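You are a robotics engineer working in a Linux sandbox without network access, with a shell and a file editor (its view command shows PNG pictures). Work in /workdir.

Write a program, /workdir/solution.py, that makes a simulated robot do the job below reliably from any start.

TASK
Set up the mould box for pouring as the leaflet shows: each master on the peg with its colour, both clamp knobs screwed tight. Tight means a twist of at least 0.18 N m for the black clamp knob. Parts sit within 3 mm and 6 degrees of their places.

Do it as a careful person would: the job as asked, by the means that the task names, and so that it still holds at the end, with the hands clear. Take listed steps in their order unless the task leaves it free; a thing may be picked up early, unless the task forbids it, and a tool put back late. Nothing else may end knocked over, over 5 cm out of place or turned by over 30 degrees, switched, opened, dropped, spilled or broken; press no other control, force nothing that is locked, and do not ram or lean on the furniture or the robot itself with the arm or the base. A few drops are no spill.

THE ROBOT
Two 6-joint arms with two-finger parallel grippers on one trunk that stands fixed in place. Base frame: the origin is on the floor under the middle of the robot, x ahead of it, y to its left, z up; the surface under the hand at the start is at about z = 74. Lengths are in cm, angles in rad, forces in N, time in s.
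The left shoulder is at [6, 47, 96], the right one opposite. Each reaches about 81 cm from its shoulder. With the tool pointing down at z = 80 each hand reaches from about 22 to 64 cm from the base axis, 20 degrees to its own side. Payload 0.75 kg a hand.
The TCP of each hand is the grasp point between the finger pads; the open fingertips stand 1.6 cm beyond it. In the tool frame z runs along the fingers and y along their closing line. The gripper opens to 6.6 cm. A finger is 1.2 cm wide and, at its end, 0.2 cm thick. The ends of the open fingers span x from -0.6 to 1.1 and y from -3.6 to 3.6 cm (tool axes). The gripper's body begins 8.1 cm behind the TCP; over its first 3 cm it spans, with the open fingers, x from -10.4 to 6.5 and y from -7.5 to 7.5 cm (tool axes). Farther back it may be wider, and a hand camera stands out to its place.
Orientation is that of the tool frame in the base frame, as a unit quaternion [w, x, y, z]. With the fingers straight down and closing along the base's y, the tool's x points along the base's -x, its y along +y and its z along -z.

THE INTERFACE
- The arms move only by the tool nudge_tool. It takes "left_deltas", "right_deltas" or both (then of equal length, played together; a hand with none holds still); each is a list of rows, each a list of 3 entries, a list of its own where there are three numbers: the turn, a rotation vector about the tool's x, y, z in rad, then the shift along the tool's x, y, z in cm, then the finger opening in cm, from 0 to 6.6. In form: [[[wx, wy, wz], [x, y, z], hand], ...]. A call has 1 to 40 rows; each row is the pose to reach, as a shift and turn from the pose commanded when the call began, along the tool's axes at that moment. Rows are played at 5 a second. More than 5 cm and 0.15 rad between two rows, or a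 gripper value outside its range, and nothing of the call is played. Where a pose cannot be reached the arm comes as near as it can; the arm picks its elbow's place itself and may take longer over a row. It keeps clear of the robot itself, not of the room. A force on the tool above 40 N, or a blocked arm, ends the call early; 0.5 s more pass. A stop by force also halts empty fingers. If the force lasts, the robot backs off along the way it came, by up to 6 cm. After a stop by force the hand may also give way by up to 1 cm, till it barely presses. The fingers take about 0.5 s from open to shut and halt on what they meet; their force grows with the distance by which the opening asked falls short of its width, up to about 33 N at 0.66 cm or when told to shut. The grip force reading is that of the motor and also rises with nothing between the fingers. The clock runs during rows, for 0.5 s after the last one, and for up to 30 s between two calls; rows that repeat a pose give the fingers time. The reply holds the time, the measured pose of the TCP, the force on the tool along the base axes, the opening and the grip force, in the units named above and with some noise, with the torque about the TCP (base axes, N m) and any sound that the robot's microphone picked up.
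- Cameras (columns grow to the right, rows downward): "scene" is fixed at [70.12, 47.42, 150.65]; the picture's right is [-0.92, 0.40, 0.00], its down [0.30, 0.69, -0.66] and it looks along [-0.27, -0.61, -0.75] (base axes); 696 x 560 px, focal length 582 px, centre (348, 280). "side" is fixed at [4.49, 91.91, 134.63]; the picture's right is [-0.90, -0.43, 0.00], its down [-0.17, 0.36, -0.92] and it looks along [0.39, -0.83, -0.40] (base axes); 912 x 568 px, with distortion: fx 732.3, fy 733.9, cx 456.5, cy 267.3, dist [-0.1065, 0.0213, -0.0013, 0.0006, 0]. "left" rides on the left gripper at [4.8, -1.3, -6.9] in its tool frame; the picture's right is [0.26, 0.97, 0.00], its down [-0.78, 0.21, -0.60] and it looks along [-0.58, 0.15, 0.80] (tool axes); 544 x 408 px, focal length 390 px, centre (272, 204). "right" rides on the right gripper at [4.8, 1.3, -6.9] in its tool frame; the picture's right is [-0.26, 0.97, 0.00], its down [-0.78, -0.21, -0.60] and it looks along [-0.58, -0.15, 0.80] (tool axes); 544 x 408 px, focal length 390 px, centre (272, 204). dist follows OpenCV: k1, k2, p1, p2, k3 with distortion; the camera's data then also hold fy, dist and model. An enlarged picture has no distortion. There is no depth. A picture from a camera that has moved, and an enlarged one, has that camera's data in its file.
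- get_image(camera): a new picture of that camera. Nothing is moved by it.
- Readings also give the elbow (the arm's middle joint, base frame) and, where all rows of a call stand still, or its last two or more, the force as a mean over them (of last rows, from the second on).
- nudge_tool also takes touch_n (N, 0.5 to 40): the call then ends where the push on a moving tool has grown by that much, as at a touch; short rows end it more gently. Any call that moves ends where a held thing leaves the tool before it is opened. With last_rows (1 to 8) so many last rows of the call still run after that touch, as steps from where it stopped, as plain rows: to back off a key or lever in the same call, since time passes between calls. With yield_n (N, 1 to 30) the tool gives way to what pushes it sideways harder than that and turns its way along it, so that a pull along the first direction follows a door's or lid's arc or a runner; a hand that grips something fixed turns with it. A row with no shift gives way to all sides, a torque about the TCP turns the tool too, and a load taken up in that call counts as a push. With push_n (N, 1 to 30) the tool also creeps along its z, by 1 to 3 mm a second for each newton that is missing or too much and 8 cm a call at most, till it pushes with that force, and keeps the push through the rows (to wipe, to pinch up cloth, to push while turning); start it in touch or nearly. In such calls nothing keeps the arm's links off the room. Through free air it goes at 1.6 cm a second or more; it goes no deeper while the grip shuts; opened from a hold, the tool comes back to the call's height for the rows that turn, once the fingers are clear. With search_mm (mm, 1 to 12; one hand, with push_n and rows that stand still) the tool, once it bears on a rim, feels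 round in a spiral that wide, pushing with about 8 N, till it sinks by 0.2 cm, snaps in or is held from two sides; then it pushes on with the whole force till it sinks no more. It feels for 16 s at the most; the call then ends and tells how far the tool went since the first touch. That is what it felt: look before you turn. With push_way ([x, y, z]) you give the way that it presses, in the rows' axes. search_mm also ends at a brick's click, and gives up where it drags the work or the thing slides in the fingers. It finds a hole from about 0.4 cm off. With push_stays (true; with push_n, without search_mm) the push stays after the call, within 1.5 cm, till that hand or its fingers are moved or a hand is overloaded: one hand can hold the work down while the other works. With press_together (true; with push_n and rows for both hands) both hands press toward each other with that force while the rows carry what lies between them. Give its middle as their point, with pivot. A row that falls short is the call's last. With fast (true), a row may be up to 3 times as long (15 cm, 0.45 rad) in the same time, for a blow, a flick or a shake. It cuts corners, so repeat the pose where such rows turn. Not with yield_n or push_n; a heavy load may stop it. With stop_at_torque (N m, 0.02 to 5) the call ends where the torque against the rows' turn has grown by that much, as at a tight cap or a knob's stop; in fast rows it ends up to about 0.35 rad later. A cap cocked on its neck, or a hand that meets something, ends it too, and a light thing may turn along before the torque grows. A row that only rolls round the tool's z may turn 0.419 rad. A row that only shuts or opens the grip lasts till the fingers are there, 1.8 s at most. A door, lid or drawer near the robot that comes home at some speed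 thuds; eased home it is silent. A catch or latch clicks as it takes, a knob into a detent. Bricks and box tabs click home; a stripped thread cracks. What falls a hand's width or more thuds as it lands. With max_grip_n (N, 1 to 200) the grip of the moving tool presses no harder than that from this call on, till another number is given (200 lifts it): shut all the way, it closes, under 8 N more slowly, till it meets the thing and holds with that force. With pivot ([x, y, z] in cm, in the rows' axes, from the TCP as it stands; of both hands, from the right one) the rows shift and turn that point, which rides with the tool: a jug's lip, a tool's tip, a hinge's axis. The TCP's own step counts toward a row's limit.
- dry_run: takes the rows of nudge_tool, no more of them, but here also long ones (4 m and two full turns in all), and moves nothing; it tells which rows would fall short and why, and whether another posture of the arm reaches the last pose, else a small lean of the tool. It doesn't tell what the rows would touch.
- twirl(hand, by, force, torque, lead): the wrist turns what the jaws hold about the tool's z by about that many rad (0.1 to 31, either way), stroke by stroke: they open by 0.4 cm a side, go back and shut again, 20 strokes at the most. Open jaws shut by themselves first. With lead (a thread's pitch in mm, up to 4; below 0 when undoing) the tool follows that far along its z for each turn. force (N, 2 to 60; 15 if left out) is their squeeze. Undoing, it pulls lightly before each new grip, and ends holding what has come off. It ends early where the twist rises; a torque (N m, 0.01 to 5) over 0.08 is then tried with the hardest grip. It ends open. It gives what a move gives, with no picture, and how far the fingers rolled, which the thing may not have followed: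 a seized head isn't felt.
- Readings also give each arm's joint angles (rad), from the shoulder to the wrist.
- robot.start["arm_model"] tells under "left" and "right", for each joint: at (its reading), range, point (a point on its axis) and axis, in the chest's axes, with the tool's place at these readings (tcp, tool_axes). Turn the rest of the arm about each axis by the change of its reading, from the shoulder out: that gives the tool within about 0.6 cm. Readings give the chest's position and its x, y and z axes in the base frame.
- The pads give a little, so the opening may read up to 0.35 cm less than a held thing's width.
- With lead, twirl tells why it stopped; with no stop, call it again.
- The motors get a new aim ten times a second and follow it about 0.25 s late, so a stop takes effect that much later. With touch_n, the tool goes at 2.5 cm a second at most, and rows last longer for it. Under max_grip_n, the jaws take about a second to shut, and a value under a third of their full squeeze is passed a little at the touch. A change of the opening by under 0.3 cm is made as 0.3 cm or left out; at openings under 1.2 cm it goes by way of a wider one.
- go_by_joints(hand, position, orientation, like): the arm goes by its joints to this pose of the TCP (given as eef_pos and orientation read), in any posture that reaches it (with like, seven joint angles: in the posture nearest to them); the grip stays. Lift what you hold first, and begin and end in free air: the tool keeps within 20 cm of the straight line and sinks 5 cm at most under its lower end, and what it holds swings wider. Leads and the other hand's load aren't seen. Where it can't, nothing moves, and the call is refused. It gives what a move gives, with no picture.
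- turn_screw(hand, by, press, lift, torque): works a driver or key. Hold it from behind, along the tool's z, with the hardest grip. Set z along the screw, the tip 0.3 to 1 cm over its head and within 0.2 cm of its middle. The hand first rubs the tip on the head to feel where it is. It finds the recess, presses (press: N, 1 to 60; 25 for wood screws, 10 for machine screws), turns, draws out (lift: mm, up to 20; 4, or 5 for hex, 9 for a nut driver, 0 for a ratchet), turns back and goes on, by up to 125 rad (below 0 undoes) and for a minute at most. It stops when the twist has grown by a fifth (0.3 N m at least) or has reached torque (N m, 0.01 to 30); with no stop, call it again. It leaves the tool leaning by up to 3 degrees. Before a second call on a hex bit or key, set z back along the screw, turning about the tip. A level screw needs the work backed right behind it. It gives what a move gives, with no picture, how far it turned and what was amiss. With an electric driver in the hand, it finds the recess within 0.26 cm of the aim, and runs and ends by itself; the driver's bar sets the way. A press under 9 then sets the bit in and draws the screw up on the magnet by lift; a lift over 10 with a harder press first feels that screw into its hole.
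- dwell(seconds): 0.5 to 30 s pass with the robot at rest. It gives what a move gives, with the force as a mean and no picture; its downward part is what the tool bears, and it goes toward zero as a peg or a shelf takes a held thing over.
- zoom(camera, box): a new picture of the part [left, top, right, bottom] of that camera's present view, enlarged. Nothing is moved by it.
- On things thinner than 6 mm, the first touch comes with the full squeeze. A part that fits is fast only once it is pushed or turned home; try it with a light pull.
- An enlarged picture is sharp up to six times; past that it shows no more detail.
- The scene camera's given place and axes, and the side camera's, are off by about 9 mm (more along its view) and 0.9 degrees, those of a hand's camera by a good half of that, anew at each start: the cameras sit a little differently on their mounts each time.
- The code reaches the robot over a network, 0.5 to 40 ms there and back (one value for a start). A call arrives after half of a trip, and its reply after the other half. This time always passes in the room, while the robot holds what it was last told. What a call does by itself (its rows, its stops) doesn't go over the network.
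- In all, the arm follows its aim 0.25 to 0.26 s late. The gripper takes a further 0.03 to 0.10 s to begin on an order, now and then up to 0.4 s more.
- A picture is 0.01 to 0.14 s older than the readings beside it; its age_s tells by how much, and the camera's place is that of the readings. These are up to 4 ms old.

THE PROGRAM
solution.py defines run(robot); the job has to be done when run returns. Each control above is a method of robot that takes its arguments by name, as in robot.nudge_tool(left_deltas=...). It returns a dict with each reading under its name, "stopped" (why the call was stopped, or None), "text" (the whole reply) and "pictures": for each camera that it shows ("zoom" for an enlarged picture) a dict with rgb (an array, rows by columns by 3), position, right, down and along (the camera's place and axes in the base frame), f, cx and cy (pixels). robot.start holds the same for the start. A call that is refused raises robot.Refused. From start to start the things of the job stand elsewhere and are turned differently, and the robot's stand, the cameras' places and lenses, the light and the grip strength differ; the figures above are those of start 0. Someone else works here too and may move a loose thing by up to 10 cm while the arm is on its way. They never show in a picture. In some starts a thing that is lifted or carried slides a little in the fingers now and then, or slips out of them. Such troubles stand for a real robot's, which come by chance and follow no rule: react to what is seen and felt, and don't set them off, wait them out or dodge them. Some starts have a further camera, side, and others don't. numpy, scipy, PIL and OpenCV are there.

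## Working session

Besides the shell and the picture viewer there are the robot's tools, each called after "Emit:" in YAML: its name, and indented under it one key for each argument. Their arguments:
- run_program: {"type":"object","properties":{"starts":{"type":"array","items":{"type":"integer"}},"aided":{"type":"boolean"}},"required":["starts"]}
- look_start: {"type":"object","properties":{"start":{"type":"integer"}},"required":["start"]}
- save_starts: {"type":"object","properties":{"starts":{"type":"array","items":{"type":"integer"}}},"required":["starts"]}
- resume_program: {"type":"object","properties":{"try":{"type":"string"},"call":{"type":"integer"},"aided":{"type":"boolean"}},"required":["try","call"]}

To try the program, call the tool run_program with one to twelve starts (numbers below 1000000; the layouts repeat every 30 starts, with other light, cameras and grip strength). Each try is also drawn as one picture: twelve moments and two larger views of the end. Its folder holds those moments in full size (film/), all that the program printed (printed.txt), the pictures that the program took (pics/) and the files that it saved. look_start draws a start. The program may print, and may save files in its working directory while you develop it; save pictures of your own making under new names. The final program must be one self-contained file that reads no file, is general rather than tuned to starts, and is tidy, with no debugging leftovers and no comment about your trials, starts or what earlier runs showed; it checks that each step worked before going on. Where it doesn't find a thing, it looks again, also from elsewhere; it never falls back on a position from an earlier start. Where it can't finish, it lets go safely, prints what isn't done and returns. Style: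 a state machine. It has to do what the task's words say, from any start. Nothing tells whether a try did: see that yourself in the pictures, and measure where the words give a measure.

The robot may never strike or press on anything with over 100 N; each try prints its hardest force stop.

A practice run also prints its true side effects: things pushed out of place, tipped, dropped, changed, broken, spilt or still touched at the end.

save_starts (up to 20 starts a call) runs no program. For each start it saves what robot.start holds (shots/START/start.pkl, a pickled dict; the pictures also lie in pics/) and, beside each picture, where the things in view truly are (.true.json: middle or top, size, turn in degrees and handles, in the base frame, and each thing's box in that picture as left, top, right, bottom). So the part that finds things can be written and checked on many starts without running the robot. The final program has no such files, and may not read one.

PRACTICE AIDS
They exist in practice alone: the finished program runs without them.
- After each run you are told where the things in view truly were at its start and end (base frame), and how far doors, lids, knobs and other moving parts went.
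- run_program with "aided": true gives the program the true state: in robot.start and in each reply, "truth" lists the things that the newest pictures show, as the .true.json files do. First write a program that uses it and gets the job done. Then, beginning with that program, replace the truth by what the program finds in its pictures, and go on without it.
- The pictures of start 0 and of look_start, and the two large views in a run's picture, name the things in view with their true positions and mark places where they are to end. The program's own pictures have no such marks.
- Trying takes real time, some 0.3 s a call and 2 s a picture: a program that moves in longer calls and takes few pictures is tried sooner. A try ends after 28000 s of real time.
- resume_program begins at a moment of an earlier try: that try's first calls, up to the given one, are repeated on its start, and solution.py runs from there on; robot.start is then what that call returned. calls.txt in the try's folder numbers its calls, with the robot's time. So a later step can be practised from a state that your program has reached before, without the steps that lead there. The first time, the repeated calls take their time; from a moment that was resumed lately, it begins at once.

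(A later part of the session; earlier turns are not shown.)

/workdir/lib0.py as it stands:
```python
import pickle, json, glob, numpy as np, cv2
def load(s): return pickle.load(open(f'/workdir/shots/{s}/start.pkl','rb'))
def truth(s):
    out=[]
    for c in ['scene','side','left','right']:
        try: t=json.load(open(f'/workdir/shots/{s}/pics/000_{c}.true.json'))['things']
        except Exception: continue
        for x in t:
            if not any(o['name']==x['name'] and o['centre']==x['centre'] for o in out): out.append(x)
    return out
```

View /workdir/pics/m0.png

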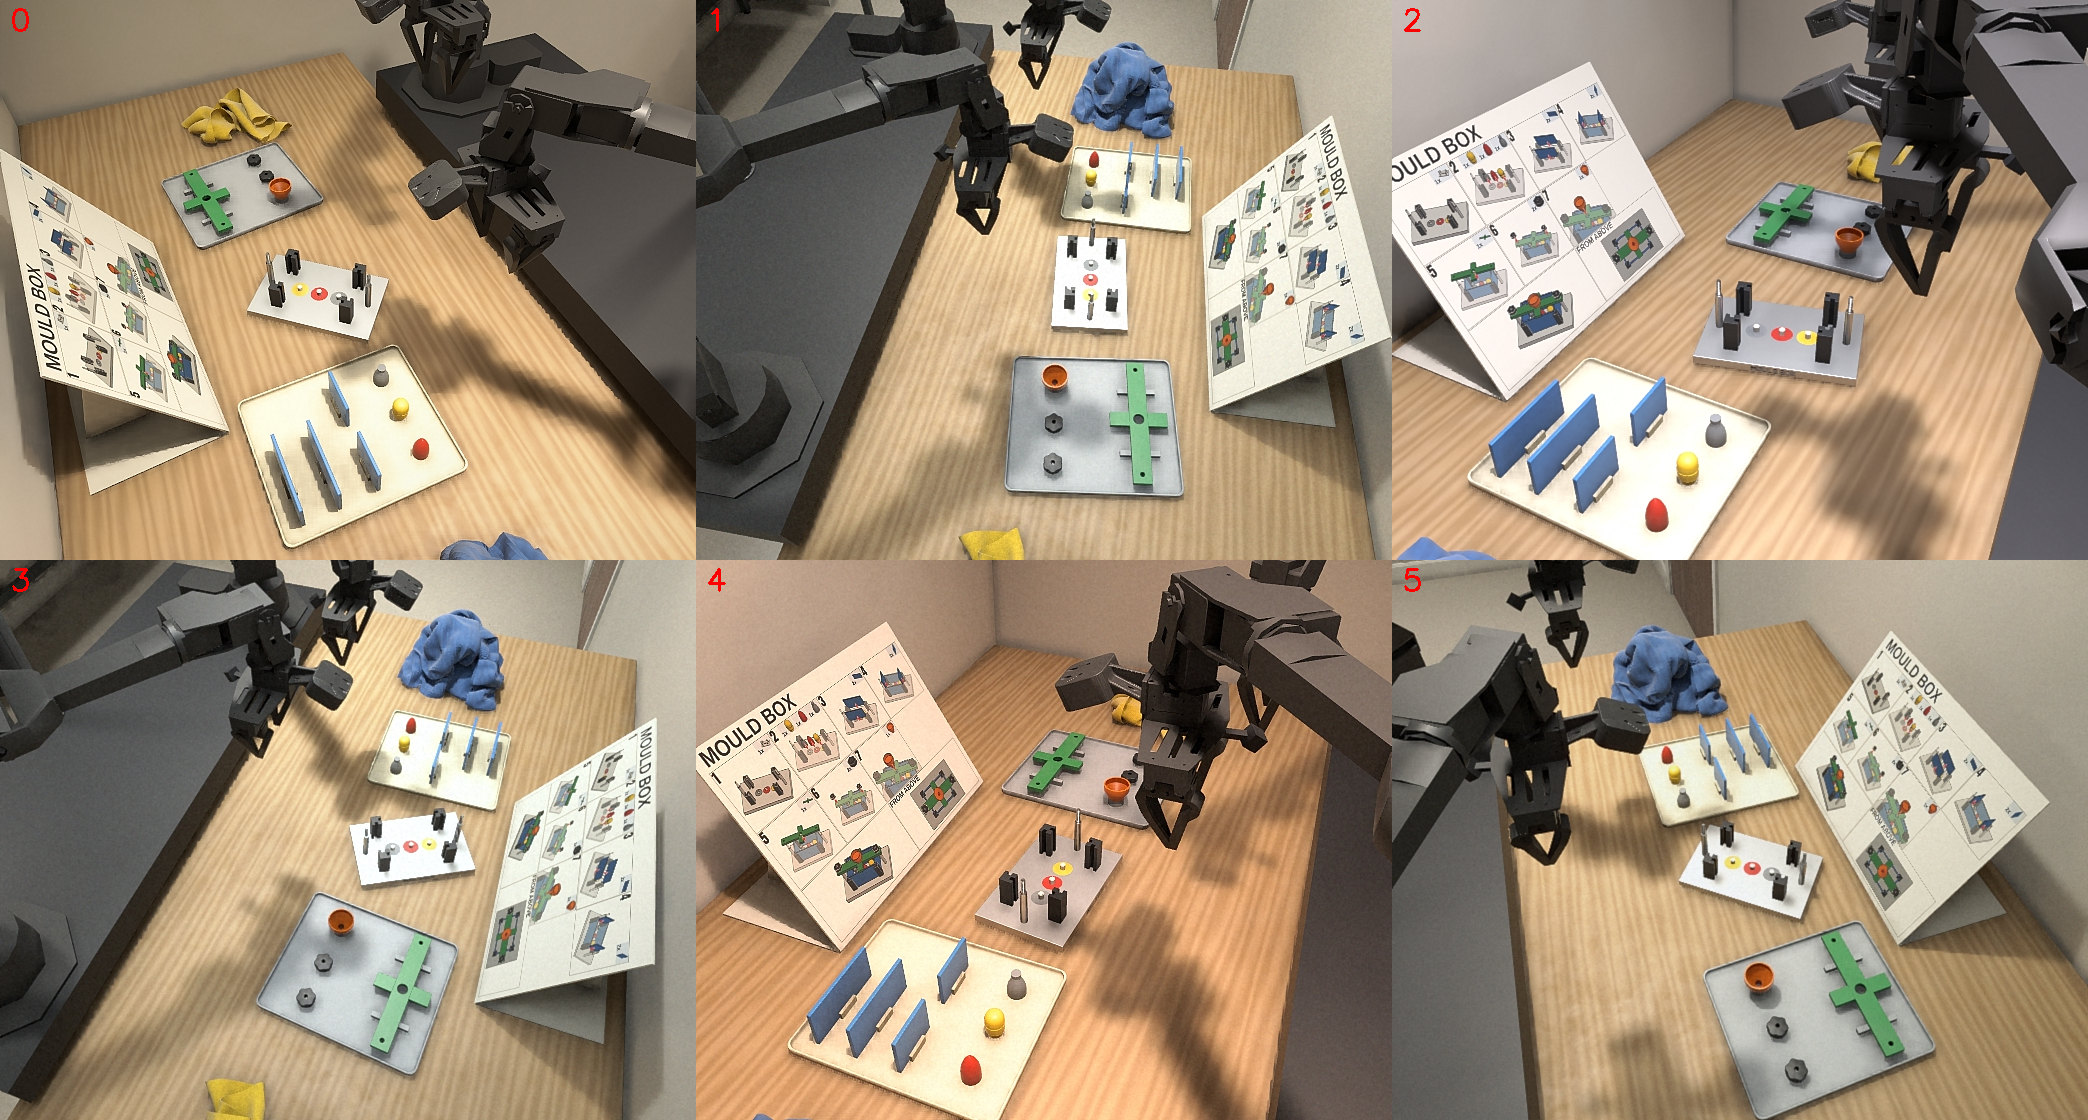

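```bash
cd /workdir; python3 -c "
from lib0 import *
for s in range(30):
    d=load(s)
    T=truth(s)
    g=lambda n:[ (t['centre'][:2],t.get('yaw')) for t in T if n in t['name']]
    print(s,len(d['pictures']),'base',g('base'),'tray',g('cream'),'cross',g('cross'),'cup',g('cup'),'knob',g('knob'), 'sc',np.round(d['pictures']['scene']['position']), [t['name'] for t in T if not any(k in t['name'] for k in ['mould','master','clamp','cup'])])
"; grep -v -E "==" all_truth.txt | sed -E 's/\[[^]]*\]//' | awk '{print}' | sed -E 's/\] -?[0-9.]+ /] /' | sort | uniq -c
```

```text
0 4 base [([50.5, -12.7], -41.0)] tray [([56.0, 12.0], -90.0)] cross [([61.7, -43.3], -83.0)] cup [([48.0, -38.8], -83.0)] knob [([48.8, -45.6], -83.0), ([49.6, -51.8], -83.0)] sc [ 70.  47. 151.] ['blue t-shirt']
1 4 base [([50.9, -9.0], -84.0)] tray [([56.0, 17.0], -90.0)] cross [([61.3, -34.8], -83.0)] cup [([47.6, -30.5], -82.0)] knob [([48.5, -37.3], -83.0), ([49.3, -43.4], -83.0)] sc [ 54. -69. 157.] ['blue t-shirt']
2 4 base [([48.6, -13.5], -166.0)] tray [([56.0, 12.0], -90.0)] cross [([61.0, -42.8], -89.0)] cup [([48.0, -37.0], -89.0)] knob [([48.0, -43.8], -89.0), ([48.1, -50.0], -89.0)] sc [ 19.  56. 135.] []
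3 4 base [([55.7, -2.4], 27.0)] tray [([56.0, 22.0], -90.0)] cross [([61.0, -29.2], -96.0)] cup [([48.7, -21.8], -96.0)] knob [([48.0, -28.6], -96.0), ([47.4, -34.8], -96.0)] sc [ 63. -61. 157.] ['blue t-shirt']
4 4 base [([50.7, -3.1], -95.0)] tray [([56.0, 22.0], -90.0)] cross [([61.2, -32.9], -93.0)] cup [([48.5, -26.3], -92.0)] knob [([48.2, -33.1], -93.0), ([47.9, -39.3], -93.0)] sc [ 25.  65. 141.] []
5 4 base [([54.7, 2.1], 141.0)] tray [([56.0, 27.0], -90.0)] cross [([62.0, -23.4], -87.0)] cup [([48.7, -18.0], -87.0)] knob [([49.1, -24.8], -87.0), ([49.3, -31.0], -87.0)] sc [ 32. -57. 156.] []
6 4 base [([49.1, -12.1], 145.0)] tray [([56.0, 12.0], -90.0)] cross [([62.9, -42.3], -90.0)] cup [([50.0, -36.1], -90.0)] knob [([49.9, -42.9], -90.0), ([49.9, -49.1], -90.0)] sc [ 28.  36. 162.] ['blue t-shirt']
7 4 base [([54.2, -4.4], -77.0)] tray [([56.0, 22.0], -90.0)] cross [([63.2, -29.0], -89.0)] cup [([50.1, -23.2], -89.0)] knob [([50.2, -30.0], -89.0), ([50.3, -36.2], -89.0)] sc [  1.  60. 186.] []
8 4 base [([50.3, -3.1], 46.0)] tray [([56.0, 22.0], -90.0)] cross [([62.2, -32.4], -92.0)] cup [([49.4, -26.0], -92.0)] knob [([49.2, -32.8], -92.0), ([49.0, -39.0], -92.0)] sc [ 82. -56. 157.] ['blue t-shirt']
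9 4 base [([50.8, -10.3], 12.0)] tray [([56.0, 17.0], -90.0)] cross [([61.5, -36.2], -82.0)] cup [([47.8, -31.9], -82.0)] knob [([48.7, -38.7], -82.0), ([49.5, -44.8], -82.0)] sc [ 23.  39. 162.] []
10 4 base [([50.1, -15.1], -56.0)] tray [([56.0, 12.0], -90.0)] cross [([62.8, -40.8], -88.0)] cup [([49.5, -35.3], -88.0)] knob [([49.8, -42.1], -88.0), ([50.0, -48.3], -88.0)] sc [ 81.  27. 163.] ['blue t-shirt']
11 4 base [([56.6, 1.5], 20.0)] tray [([56.0, 27.0], -90.0)] cross [([61.6, -24.6], -84.0)] cup [([48.0, -19.9], -84.0)] knob [([48.7, -26.7], -84.0), ([49.3, -32.9], -84.0)] sc [ 19. -53. 156.] ['blue t-shirt']
12 4 base [([54.7, -3.2], 136.0)] tray [([56.0, 22.0], -90.0)] cross [([61.4, -30.4], -87.0)] cup [([48.1, -25.1], -87.0)] knob [([48.5, -31.9], -87.0), ([48.8, -38.0], -87.0)] sc [ 16.  60. 191.] ['blue t-shirt']
13 4 base [([48.8, -4.1], 160.0)] tray [([56.0, 22.0], -90.0)] cross [([62.8, -27.1], -91.0)] cup [([49.9, -20.9], -91.0)] knob [([49.7, -27.7], -91.0), ([49.6, -33.9], -91.0)] sc [ 60.  61. 149.] []
14 4 base [([51.9, -7.7], -164.0)] tray [([56.0, 22.0], -90.0)] cross [([61.6, -31.8], -87.0)] cup [([48.3, -26.4], -87.0)] knob [([48.6, -33.2], -87.0), ([48.9, -39.4], -87.0)] sc [ 14. -54. 159.] []
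15 4 base [([56.5, -3.9], 124.0)] tray [([56.0, 22.0], -90.0)] cross [([61.5, -29.4], -84.0)] cup [([48.0, -24.7], -84.0)] knob [([48.7, -31.5], -84.0), ([49.3, -37.6], -84.0)] sc [ 34. -63. 156.] []
16 4 base [([52.4, -8.2], -41.0)] tray [([56.0, 17.0], -90.0)] cross [([61.0, -37.3], -90.0)] cup [([48.0, -31.4], -90.0)] knob [([48.0, -38.2], -90.0), ([48.1, -44.4], -90.0)] sc [ 65. -69. 155.] []
17 4 base [([51.4, -5.6], -79.0)] tray [([56.0, 22.0], -90.0)] cross [([61.1, -31.4], -83.0)] cup [([47.5, -27.1], -83.0)] knob [([48.3, -33.8], -83.0), ([49.1, -40.0], -83.0)] sc [ 53.  69. 140.] []
18 4 base [([51.7, -13.9], 172.0)] tray [] cross [([61.7, -38.8], -96.0)] cup [([49.4, -31.3], -96.0)] knob [([48.7, -38.1], -96.0), ([48.0, -44.2], -96.0)] sc [-10.  72. 208.] ['blue t-shirt']
19 4 base [([56.6, 4.7], 79.0)] tray [([56.0, 32.0], -90.0)] cross [([61.7, -21.2], -95.0)] cup [([49.2, -14.2], -95.0)] knob [([48.7, -21.0], -95.0), ([48.2, -27.1], -95.0)] sc [ -6.  99. 151.] []
20 4 base [([52.7, 0.6], -69.0)] tray [([56.0, 27.0], -90.0)] cross [([61.0, -30.6], -99.0)] cup [([49.1, -22.7], -99.0)] knob [([48.1, -29.4], -99.0), ([47.1, -35.5], -99.0)] sc [ 67.  67. 146.] []
21 4 base [([57.4, -5.2], -94.0)] tray [([56.0, 22.0], -90.0)] cross [([61.6, -29.4], -91.0)] cup [([48.7, -23.2], -91.0)] knob [([48.6, -30.0], -91.0), ([48.5, -36.2], -91.0)] sc [ 50.  56. 156.] ['blue t-shirt']
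22 4 base [([55.5, 1.9], -146.0)] tray [([56.0, 27.0], -90.0)] cross [([62.4, -28.9], -91.0)] cup [([49.5, -22.6], -91.0)] knob [([49.3, -29.4], -91.0), ([49.2, -35.6], -91.0)] sc [ 30.  47. 166.] []
23 4 base [([48.8, -7.2], -175.0)] tray [([56.0, 22.0], -90.0)] cross [([62.3, -31.9], -95.0)] cup [([50.0, -24.7], -95.0)] knob [([49.3, -31.5], -95.0), ([48.8, -37.6], -95.0)] sc [ 11.  63. 189.] ['blue t-shirt']
24 4 base [([54.9, -4.5], 23.0)] tray [] cross [([62.3, -30.1], -94.0)] cup [([49.7, -23.3], -94.0)] knob [([49.3, -30.1], -94.0), ([48.9, -36.2], -94.0)] sc [ 25. -63. 159.] ['blue t-shirt']
25 4 base [([51.5, -4.8], 177.0)] tray [([56.0, 22.0], -90.0)] cross [([61.5, -30.5], -99.0)] cup [([49.6, -22.4], -99.0)] knob [([48.5, -29.1], -99.0), ([47.5, -35.2], -99.0)] sc [ 80. -44. 164.] ['blue t-shirt']
26 4 base [([48.6, 6.8], 104.0)] tray [([56.0, 32.0], -90.0)] cross [([61.4, -19.1], -89.0)] cup [([48.3, -13.4], -89.0)] knob [([48.4, -20.2], -89.0), ([48.6, -26.4], -89.0)] sc [  7. 103. 153.] ['blue t-shirt']
27 4 base [([54.2, -7.5], 174.0)] tray [([56.0, 22.0], -90.0)] cross [([61.6, -28.5], -89.0)] cup [([48.5, -22.8], -89.0)] knob [([48.7, -29.6], -89.0), ([48.8, -35.8], -89.0)] sc [ 55.  55. 156.] []
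28 4 base [([50.9, -4.5], -54.0)] tray [([56.0, 20.6], -92.0)] cross [([61.3, -29.7], -87.0)] cup [([48.0, -24.3], -87.0)] knob [([48.4, -31.1], -87.0), ([48.7, -37.3], -87.0)] sc [ 30.  59. 149.] []
29 4 base [([51.5, -3.3], -107.0)] tray [([56.0, 22.0], -90.0)] cross [([62.2, -31.0], -94.0)] cup [([49.7, -24.1], -94.0)] knob [([49.2, -30.9], -94.0), ([48.8, -37.1], -94.0)] sc [ 70.  60. 148.] ['blue t-shirt']
     60     black clamp knob  [2.9, 2.9, 1.6] 0 [74.4, 76.0]
     15     blue t-shirt  None None None None
     28     cream mould tray  [22.0, 26.0, 1.4] 0 [74.0, 75.4]
     30     green clamp cross  [19.4, 8.8, 0.8] 0 [75.3, 76.1]
     19     grey mould tray  [22.0, 26.0, 1.6] 0 [74.0, 75.6]
     30     grey nozzle master  [2.4, 2.4, 3.5] 0 [74.4, 77.9]
     60     long mould wall  [10.9, 0.5, 5.2] 0 [74.4, 79.6]
     30     mould box base  [20.6, 13.2, 8.8] 0 [74.0, 82.8]
     30     orange pouring cup  [4.2, 4.2, 3.6] 0 [74.5, 78.1]
     30     red nose master  [2.3, 2.3, 3.6] 0 [74.4, 78.0]
     60     short mould wall  [6.5, 0.5, 5.2] 0 [74.4, 79.6]
     30     yellow tank master  [2.3, 2.3, 3.6] 0 [74.4, 77.9]
```

```bash
cd /workdir; cat > solution.py <<'E'
import numpy as np, cv2
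def run(robot):
    def z(cam, box, name):
        r = robot.zoom(camera=cam, box=box)
        p = r['pictures']['zoom']
        print(name, {k:(v.shape if k=='rgb' else v) for k,v in p.items()})
        cv2.imwrite(name+'.png', p['rgb'][:,:,::-1])
    z('scene',[0,60,300,400],'leaf')
    z('scene',[20,150,150,280],'leaf1')
    z('scene',[110,80,240,210],'leaf2')
    z('scene',[70,230,200,360],'leaf3')
    z('scene',[160,150,290,280],'leaf4')
    z('scene',[270,240,430,390],'base')
    z('scene',[300,160,460,280],'gtray')
    z('scene',[100,370,280,520],'walls')
    z('scene',[240,390,360,530],'masters')
    print(robot.start.get('truth'))
    print(dir(robot))
E
```

```text
(no output)
```

Emit:
run_program:
  starts: [4]
  aided: true

```text
start 4: the program ran to its end; ended at 0 s after 9 calls; force stops 0; side effects: none; picture: runs/003_start4/film.png
truly, at the start (base frame, cm): mould box base middle [50.7, -3.1, 78.4], turned -95.0 degrees; grey nozzle master middle [48.0, 15.8, 76.1], turned -90.0 degrees; red nose master middle [48.0, 28.2, 76.2], turned -90.0 degrees; yellow tank master middle [48.0, 22.0, 76.2], turned -90.0 degrees; long mould wall middle [66.0, 25.5, 77.0], turned -90.0 degrees; short mould wall middle [55.5, 27.5, 77.0], turned -90.0 degrees; long mould wall middle [61.0, 25.5, 77.0], turned -90.0 degrees; short mould wall middle [55.5, 17.5, 77.0], turned -90.0 degrees; green clamp cross middle [61.2, -32.9, 75.7], turned -93.0 degrees; orange pouring cup middle [48.5, -26.3, 76.3], turned -92.0 degrees; black clamp knob middle [48.2, -33.1, 75.2], turned -93.0 degrees; black clamp knob middle [47.9, -39.3, 75.2], turned -93.0 degrees; cream mould tray middle [56.0, 22.0, 74.7], turned -90.0 degrees
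truly, at the end (base frame, cm): mould box base middle [50.7, -3.1, 78.4], turned -95.0 degrees; grey nozzle master middle [48.0, 15.8, 76.1], turned -90.0 degrees; red nose master middle [48.0, 28.2, 76.2], turned -90.0 degrees; yellow tank master middle [48.0, 22.0, 76.2], turned -90.0 degrees; long mould wall middle [66.0, 25.5, 77.0], turned -90.0 degrees; short mould wall middle [55.5, 27.5, 77.0], turned -90.0 degrees; long mould wall middle [61.0, 25.5, 77.0], turned -90.0 degrees; short mould wall middle [55.5, 17.5, 77.0], turned -90.0 degrees; green clamp cross middle [61.2, -32.9, 75.7], turned -93.0 degrees; orange pouring cup middle [48.5, -26.3, 76.3], turned -92.0 degrees; black clamp knob middle [48.2, -33.1, 75.2], turned -93.0 degrees; black clamp knob middle [47.9, -39.3, 75.2], turned -93.0 degrees; cream mould tray middle [56.0, 22.0, 74.7], turned -90.0 degrees
.77,  64.9 , 140.79]), 'right': array([-0.9283, -0.3719,  0.    ]), 'down': array([-0.2341,  0.5844, -0.777 ]), 'along': array([ 0.289 , -0.7213, -0.6295]), 'f': 2820.0, 'cx': 540.0, 'cy': -440.0, 'age_s': 0.064, 'rgb': (560, 696, 3)}
[{'name': 'mould box base', 'centre': [50.7, -3.1, 78.4], 'size': [20.6, 13.2, 8.8], 'yaw': -95.0, 'tilt': 0, 'foot_top_z': [74.0, 82.8]}, {'name': 'grey nozzle master', 'centre': [48.0, 15.8, 76.1], 'size': [2.4, 2.4, 3.5], 'yaw': -90.0, 'tilt': 0, 'foot_top_z': [74.4, 77.9]}, {'name': 'red nose master', 'centre': [48.0, 28.2, 76.2], 'size': [2.3, 2.3, 3.6], 'yaw': -90.0, 'tilt': 0, 'foot_top_z': [74.4, 78.0]}, {'name': 'yellow tank master', 'centre': [48.0, 22.0, 76.2], 'size': [2.3, 2.3, 3.6], 'yaw': -90.0, 'tilt': 0, 'foot_top_z': [74.4, 77.9]}, {'name': 'long mould wall', 'centre': [66.0, 25.5, 77.0], 'size': [10.9, 0.5, 5.2], 'yaw': -90.0, 'tilt': 0, 'foot_top_z':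 [74.4, 79.6]}, {'name': 'short mould wall', 'centre': [55.5, 27.5, 77.0], 'size': [6.5, 0.5, 5.2], 'yaw': -90.0, 'tilt': 0, 'foot_top_z': [74.4, 79.6]}, {'name': 'long mould wall', 'centre': [61.0, 25.5, 77.0], 'size': [10.9, 0.5, 5.2], 'yaw': -90.0, 'tilt': 0, 'foot_top_z': [74.4, 79.6]}, {'name': 'short mould wall', 'centre': [55.5, 17.5, 77.0], 'size': [6.5, 0.5, 5.2], 'yaw': -90.0, 'tilt': 0, 'foot_top_z': [74.4, 79.6]}, {'name': 'green clamp cross', 'centre': [61.2, -32.9, 75.7], 'size': [19.4, 8.8, 0.8], 'yaw': -93.0, 'tilt': 0, 'foot_top_z': [75.3, 76.1]}, {'name': 'orange pouring cup', 'centre': [48.5, -26.3, 76.3], 'size': [4.2, 4.2, 3.6], 'yaw': -92.0, 'tilt': 0, 'foot_top_z': [74.5, 78.1]}, {'name': 'black clamp knob', 'centre': [48.2, -33.1, 75.2], 'size': [2.9, 2.9, 1.6], 'yaw': -93.0, 'tilt': 0, 'foot_top_z': [74.4, 76.0]}, {'name': 'black clamp knob', 'centre': [47.9, -39.3, 75.2], 'size': [2.9, 2.9, 1.6], 'yaw': -93.0, 'tilt': 0, 'foot_top_z': [74.4, 76.0]}, {'name': 'cream mould tray', 'centre': [56.0, 22.0, 74.7], 'size': [22.0, 26.0, 1.4], 'yaw': -90.0, 'tilt': 0, 'foot_top_z': [74.0, 75.4]}]
['Refused', '__class__', '__delattr__', '__dict__', '__dir__', '__doc__', '__eq__', '__firstlineno__', '__format__', '__ge__', '__getattr__', '__getattribute__', '__getstate__', '__gt__', '__hash__', '__init__', '__init_subclass__', '__le__', '__lt__', '__module__', '__ne__', '__new__', '__reduce__', '__reduce_ex__', '__repr__', '__setattr__', '__sizeof__', '__static_attributes__', '__str__', '__subclasshook__', '__weakref__', '_answer', '_n', 'start']
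```

```bash
cd /workdir; ls -R runs/003_start4 | head -60; cat runs/003_start4/calls.txt; python3 -c "
import cv2,numpy as np
d='runs/003_start4/'
ims=[cv2.resize(cv2.imread(d+f'leaf{i}.png'),(700,700)) for i in (1,2,3,4)]
cv2.imwrite('pics/leafs.png',np.vstack([np.hstack(ims[:2]),np.hstack(ims[2:])]))
ims=[cv2.imread(d+f'{n}.png') for n in ('base','gtray','walls','masters')]
print([i.shape for i in ims])
ims=[cv2.resize(i,(696,560)) for i in ims]
cv2.imwrite('pics/parts.png',np.vstack([np.hstack(ims[:2]),np.hstack(ims[2:])]))
"
```

```text
runs/003_start4:
base.png
calls.txt
film
film.png
gtray.png
leaf.png
leaf1.png
leaf2.png
leaf3.png
leaf4.png
masters.png
pics
printed.txt
solution.py
walls.png

runs/003_start4/film:
00_0s.png
01_0s.png
02_0s.png
03_0s.png
04_0s.png
05_0s.png
06_0s.png
07_0s.png
08_0s.png
09_0s.png
10_0s.png
11_0s.png

runs/003_start4/pics:
000_left.json
000_left.png
000_right.json
000_right.png
000_scene.json
000_scene.png
000_side.json
000_side.png
001_zoom.json
001_zoom.png
002_zoom.json
002_zoom.png
003_zoom.json
003_zoom.png
004_zoom.json
004_zoom.png
005_zoom.json
005_zoom.png
006_zoom.json
006_zoom.png
007_zoom.json
007_zoom.png
008_zoom.json
008_zoom.png
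009_zoom.json
009_zoom.png
1 0.1 s zoom
2 0.1 s zoom
3 0.1 s zoom
4 0.2 s zoom
5 0.2 s zoom
6 0.2 s zoom
7 0.3 s zoom
8 0.3 s zoom
9 0.4 s zoom
[(560, 696, 3), (560, 696, 3), (560, 696, 3), (560, 696, 3)]
```

View /workdir/pics/leafs.png

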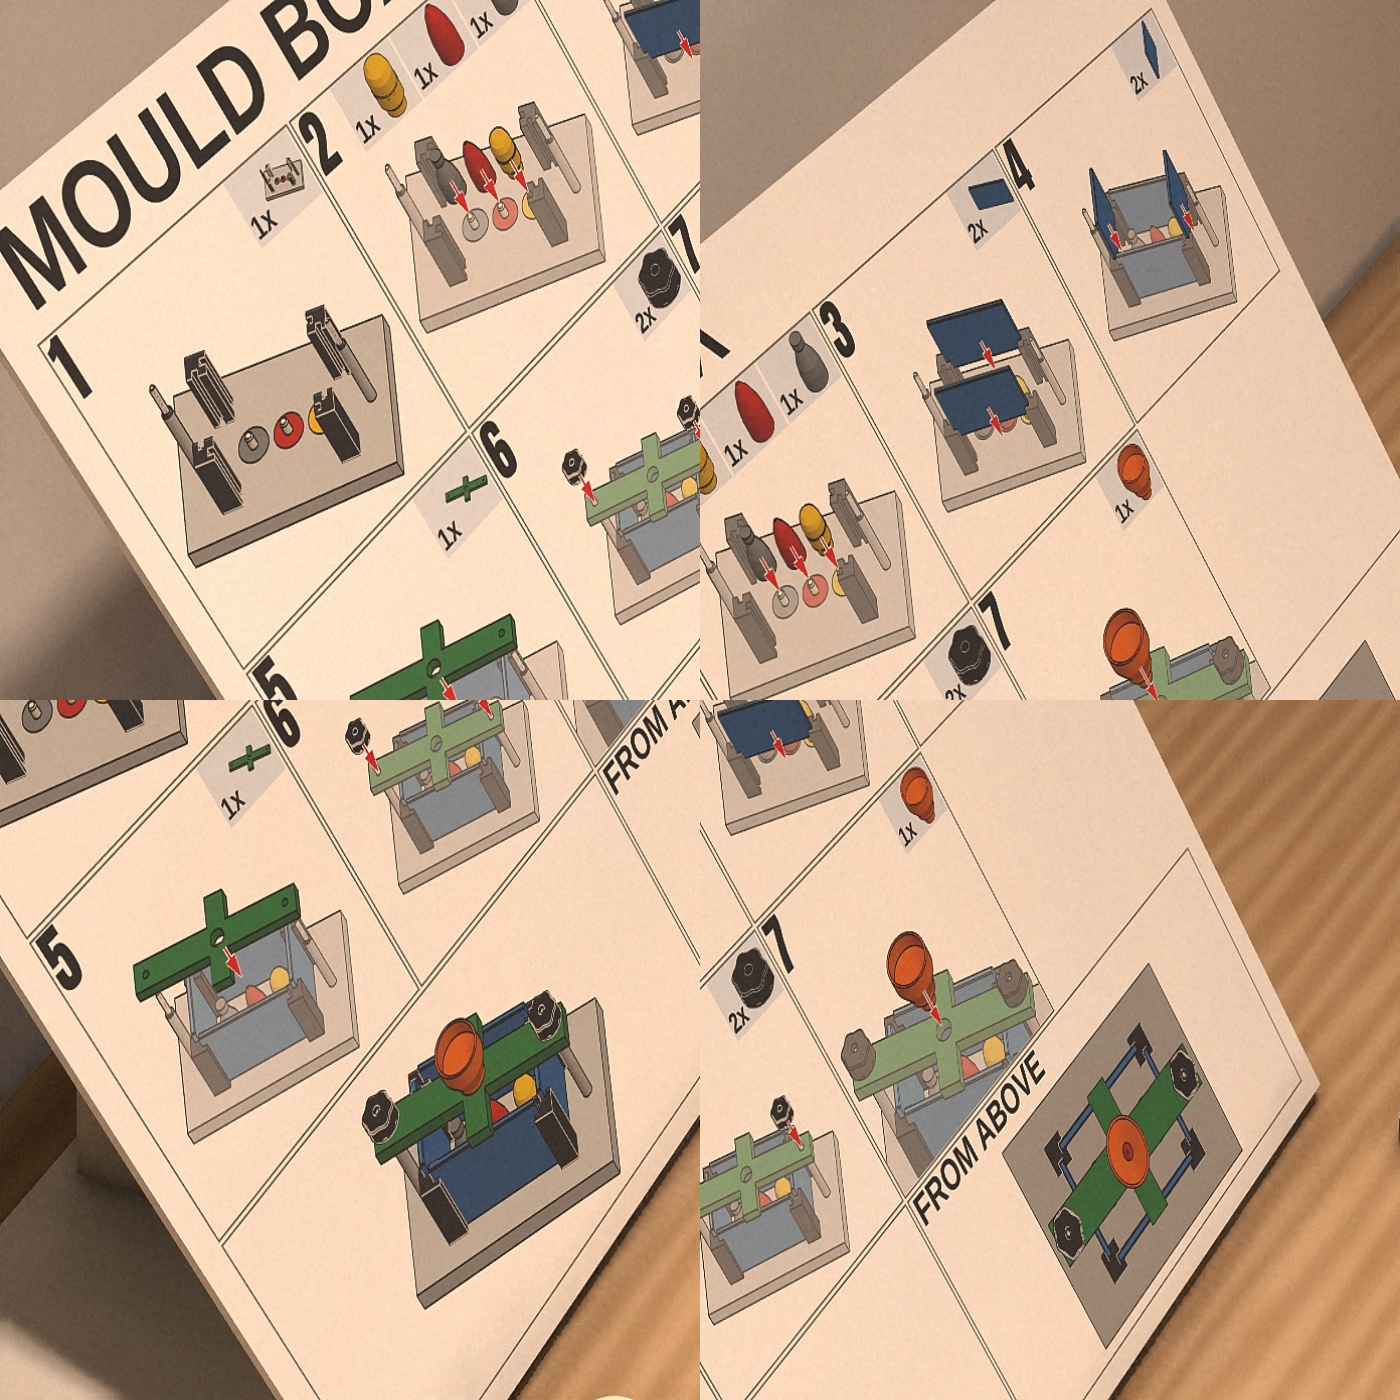

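View /workdir/pics/parts.png

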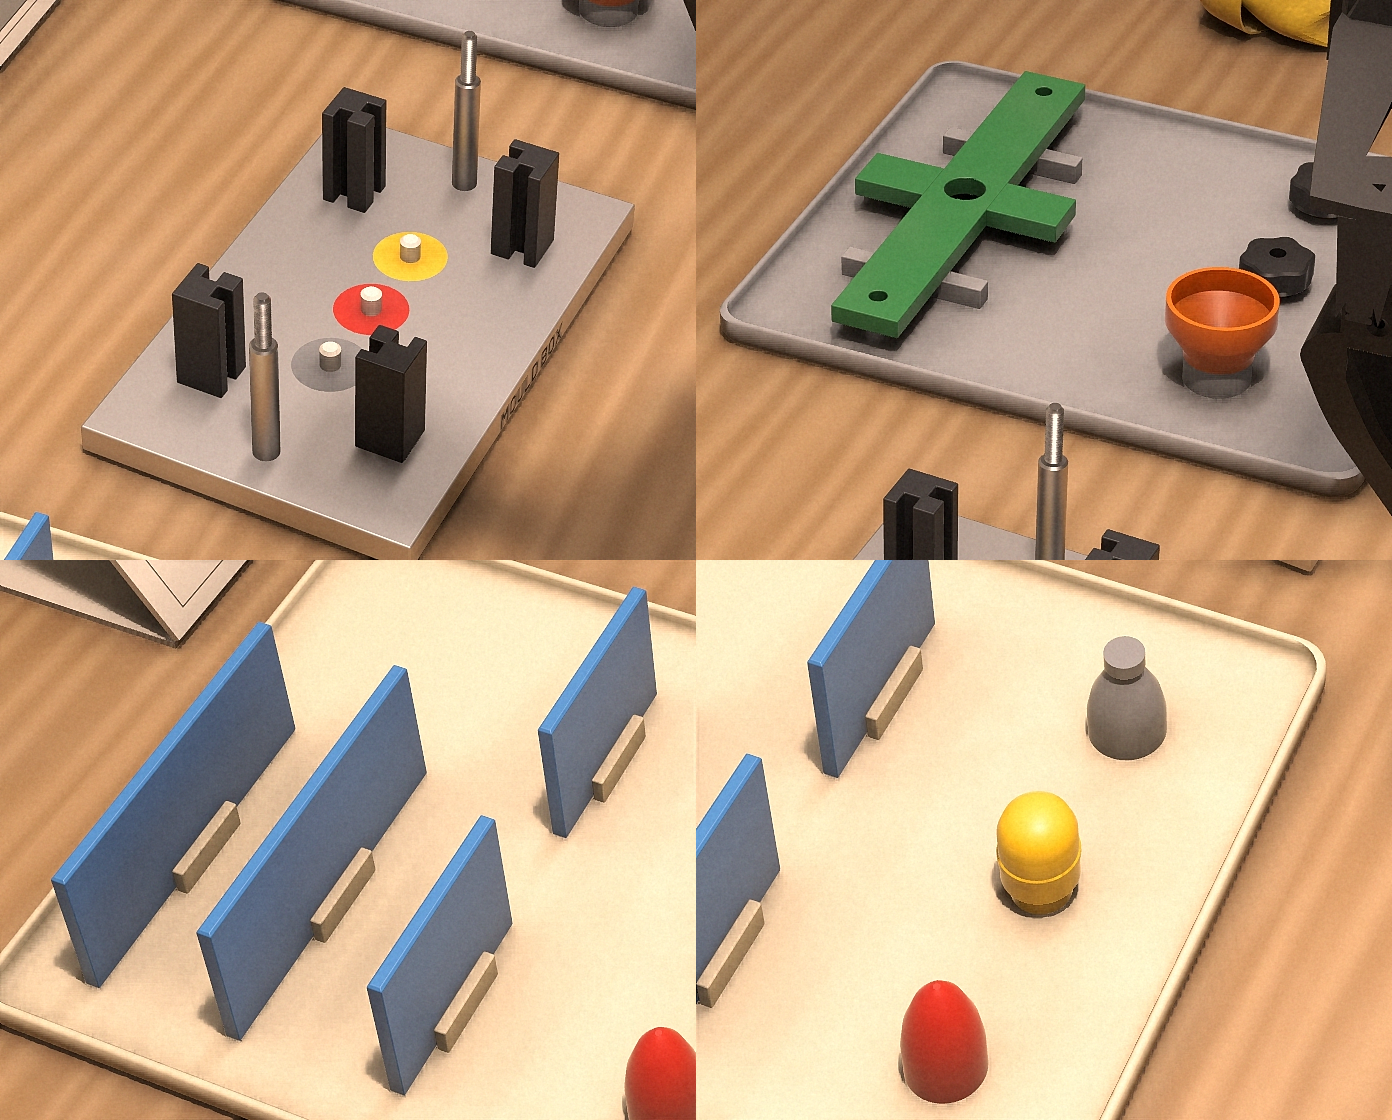

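View /workdir/runs/003_start4/film.png

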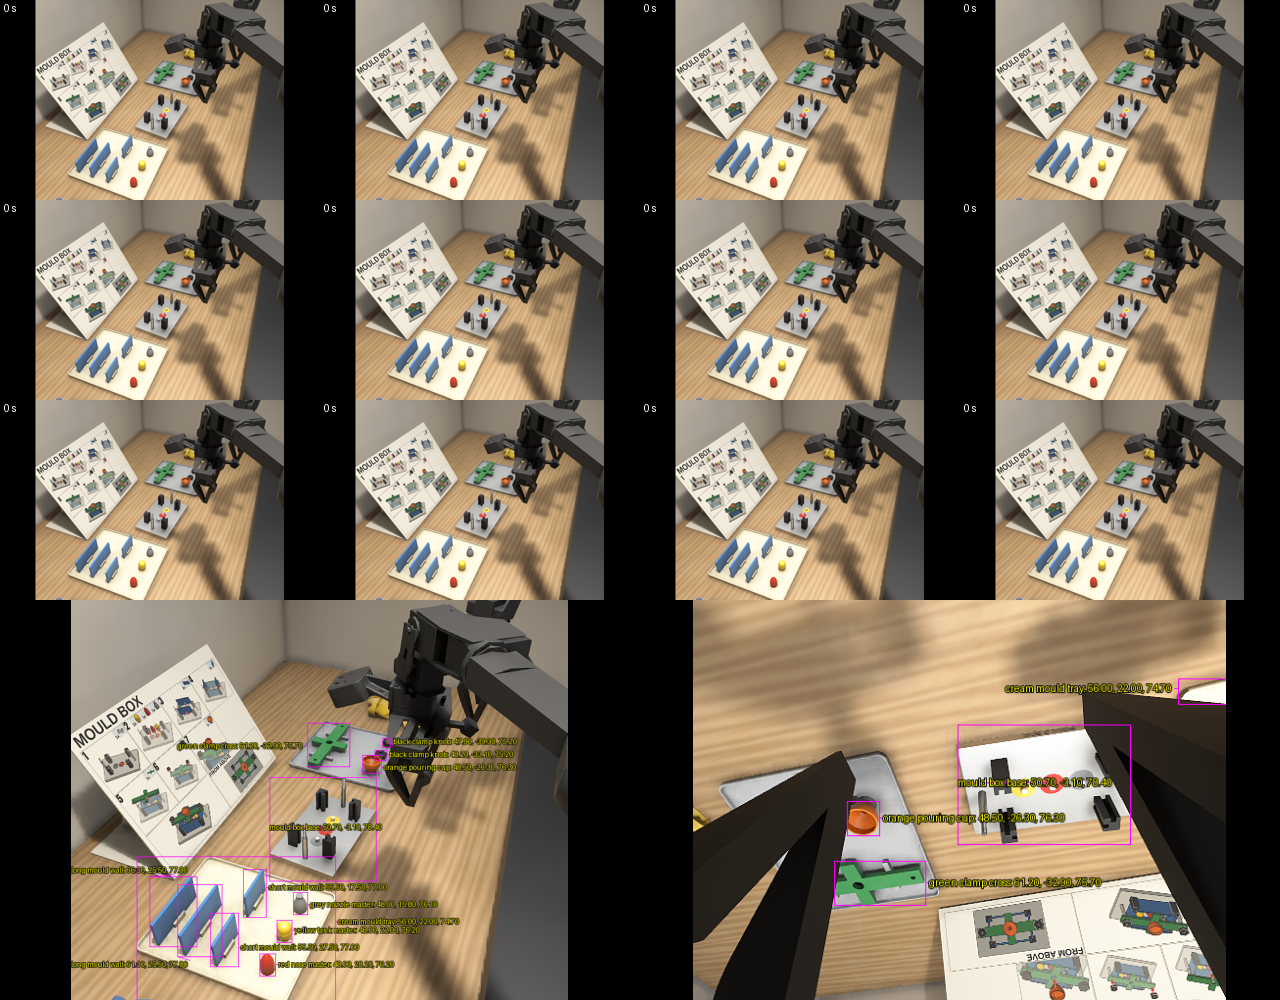

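```bash
cd /workdir; python3 -c "
from lib0 import *
for s in range(30):
    d=load(s); T=truth(s)
    L=np.array(d['arm_model']['left']['point'][1]); R=np.array(d['arm_model']['right']['point'][1])
    P=np.array(d['arm_model']['left']['point'])
    f=lambda n,S:[round(float(np.hypot(*(np.array(t['centre'][:2])-S[:2]))),1) for t in T if n in t['name']]
    print(s,L,R,round(np.linalg.norm(P[3]-P[1]),2),round(np.linalg.norm(P[5]-P[3]),2),'base L',f('base',L),'R',f('base',R),'walls',f('wall',L),'mast',f('master',L),'cross',f('cross',R),'cup',f('cup',R))
"
```

```text
0 [ 6. 47.  0.] [  6. -47.   0.] 30.58 30.0 base L [74.5] R [56.2] walls [67.8, 57.6, 63.4, 63.3] mast [58.8, 50.9, 54.7] cross [55.8] cup [42.8]
1 [ 6. 47.  0.] [  6. -47.   0.] 30.59 30.0 base L [71.8] R [58.8] walls [65.6, 55.2, 61.1, 60.3] mast [55.4, 48.3, 51.6] cross [56.6] cup [44.8]
2 [ 6. 47.  0.] [  6. -47.   0.] 30.59 30.0 base L [74.0] R [54.2] walls [67.8, 57.6, 63.4, 63.3] mast [58.8, 50.9, 54.7] cross [55.2] cup [43.2]
3 [ 6. 47.  0.] [  6. -47.   0.] 30.58 30.01 base L [70.1] R [66.8] walls [63.7, 53.2, 59.1, 57.6] mast [52.3, 46.0, 48.9] cross [57.8] cup [49.6]
4 [ 6. 47.  0.] [  6. -47.   0.] 30.59 30.0 base L [67.1] R [62.7] walls [63.7, 53.2, 59.1, 57.6] mast [52.3, 46.0, 48.9] cross [57.0] cup [47.3]
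5 [ 6. 47.  0.] [  6. -47.   0.] 30.58 30.0 base L [66.2] R [69.2] walls [62.2, 51.6, 57.4, 55.2] mast [49.5, 44.2, 46.5] cross [60.8] cup [51.6]
6 [ 6. 47.  0.] [  6. -47.   0.] 30.58 30.0 base L [73.1] R [55.5] walls [67.8, 57.6, 63.4, 63.3] mast [58.8, 50.9, 54.7] cross [57.1] cup [45.3]
7 [ 6. 47.  0.] [  6. -47.   0.] 30.59 30.0 base L [70.5] R [64.3] walls [63.7, 53.2, 59.1, 57.6] mast [52.3, 46.0, 48.9] cross [60.0] cup [50.1]
8 [ 6. 47.  0.] [  6. -47.   0.] 30.58 30.0 base L [66.9] R [62.4] walls [63.7, 53.2, 59.1, 57.6] mast [52.3, 46.0, 48.9] cross [58.1] cup [48.2]
9 [ 6. 47.  0.] [  6. -47.   0.] 30.58 30.0 base L [72.7] R [57.9] walls [65.6, 55.2, 61.1, 60.3] mast [55.4, 48.3, 51.6] cross [56.5] cup [44.4]
10 [ 6. 47.  0.] [  6. -47.   0.] 30.59 30.0 base L [76.2] R [54.4] walls [67.8, 57.6, 63.4, 63.3] mast [58.8, 50.9, 54.7] cross [57.1] cup [45.0]
11 [ 6. 47.  0.] [  6. -47.   0.] 30.58 30.0 base L [68.0] R [70.1] walls [62.2, 51.6, 57.4, 55.2] mast [49.5, 44.2, 46.5] cross [59.9] cup [50.0]
12 [ 6. 47.  0.] [  6. -47.   0.] 30.58 29.99 base L [69.9] R [65.5] walls [63.7, 53.2, 59.1, 57.6] mast [52.3, 46.0, 48.9] cross [57.8] cup [47.5]
13 [ 6. 47.  0.] [  6. -47.   0.] 30.59 30.0 base L [66.7] R [60.6] walls [63.7, 53.2, 59.1, 57.6] mast [52.3, 46.0, 48.9] cross [60.2] cup [51.1]
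14 [ 6. 47.  0.] [  6. -47.   0.] 30.59 30.0 base L [71.4] R [60.4] walls [63.7, 53.2, 59.1, 57.6] mast [52.3, 46.0, 48.9] cross [57.6] cup [47.0]
15 [ 6. 47.  0.] [  6. -47.   0.] 30.58 29.99 base L [71.7] R [66.4] walls [63.7, 53.2, 59.1, 57.6] mast [52.3, 46.0, 48.9] cross [58.2] cup [47.6]
16 [ 6. 47.  0.] [  6. -47.   0.] 30.58 30.01 base L [72.1] R [60.5] walls [65.6, 55.2, 61.1, 60.3] mast [55.4, 48.3, 51.6] cross [55.8] cup [44.8]
17 [ 6. 47.  0.] [  6. -47.   0.] 30.58 30.0 base L [69.5] R [61.4] walls [63.7, 53.2, 59.1, 57.6] mast [52.3, 46.0, 48.9] cross [57.3] cup [46.0]
18 [ 6. 47.  0.] [  6. -47.   0.] 30.59 30.0 base L [76.1] R [56.4] walls [68.3, 58.1, 63.9, 64.0] mast [59.7, 51.5, 55.4] cross [56.3] cup [46.2]
19 [ 6. 47.  0.] [  6. -47.   0.] 30.58 30.0 base L [66.0] R [72.3] walls [61.1, 50.4, 56.2, 53.2] mast [47.0, 42.9, 44.6] cross [61.4] cup [54.2]
20 [ 6. 47.  0.] [  6. -47.   0.] 30.58 29.99 base L [65.8] R [66.7] walls [62.2, 51.6, 57.4, 55.2] mast [49.5, 44.2, 46.5] cross [57.4] cup [49.5]
21 [ 6. 47.  0.] [  6. -47.   0.] 30.58 30.0 base L [73.3] R [66.3] walls [63.7, 53.2, 59.1, 57.6] mast [52.3, 46.0, 48.9] cross [58.3] cup [48.9]
22 [ 6. 47.  0.] [  6. -47.   0.] 30.58 30.0 base L [67.0] R [69.6] walls [62.2, 51.6, 57.4, 55.2] mast [49.5, 44.2, 46.5] cross [59.2] cup [49.9]
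23 [ 6. 47.  0.] [  6. -47.   0.] 30.59 30.0 base L [69.1] R [58.4] walls [63.7, 53.2, 59.1, 57.6] mast [52.3, 46.0, 48.9] cross [58.3] cup [49.3]
24 [ 6. 47.  0.] [  6. -47.   0.] 30.58 30.0 base L [71.0] R [64.8] walls [63.7, 53.2, 59.1, 57.6] mast [52.3, 46.0, 48.9] cross [58.8] cup [49.7]
25 [ 6. 47.  0.] [  6. -47.   0.] 30.59 30.0 base L [68.9] R [62.1] walls [63.7, 53.2, 59.1, 57.6] mast [52.3, 46.0, 48.9] cross [57.9] cup [50.1]
26 [ 6. 47.  0.] [  6. -47.   0.] 30.58 30.0 base L [58.6] R [68.6] walls [61.1, 50.4, 56.2, 53.2] mast [47.0, 42.9, 44.6] cross [62.0] cup [54.0]
27 [ 6. 47.  0.] [  6. -47.   0.] 30.59 30.01 base L [72.8] R [62.3] walls [63.7, 53.2, 59.1, 57.6] mast [52.3, 46.0, 48.9] cross [58.6] cup [48.9]
28 [ 6. 47.  0.] [  6. -47.   0.] 30.58 30.0 base L [68.3] R [61.8] walls [64.4, 53.9, 59.7, 58.3] mast [52.9, 46.7, 49.5] cross [57.9] cup [47.7]
29 [ 6. 47.  0.] [  6. -47.   0.] 30.58 29.99 base L [67.8] R [63.1] walls [63.7, 53.2, 59.1, 57.6] mast [52.3, 46.0, 48.9] cross [58.4] cup [49.3]
```

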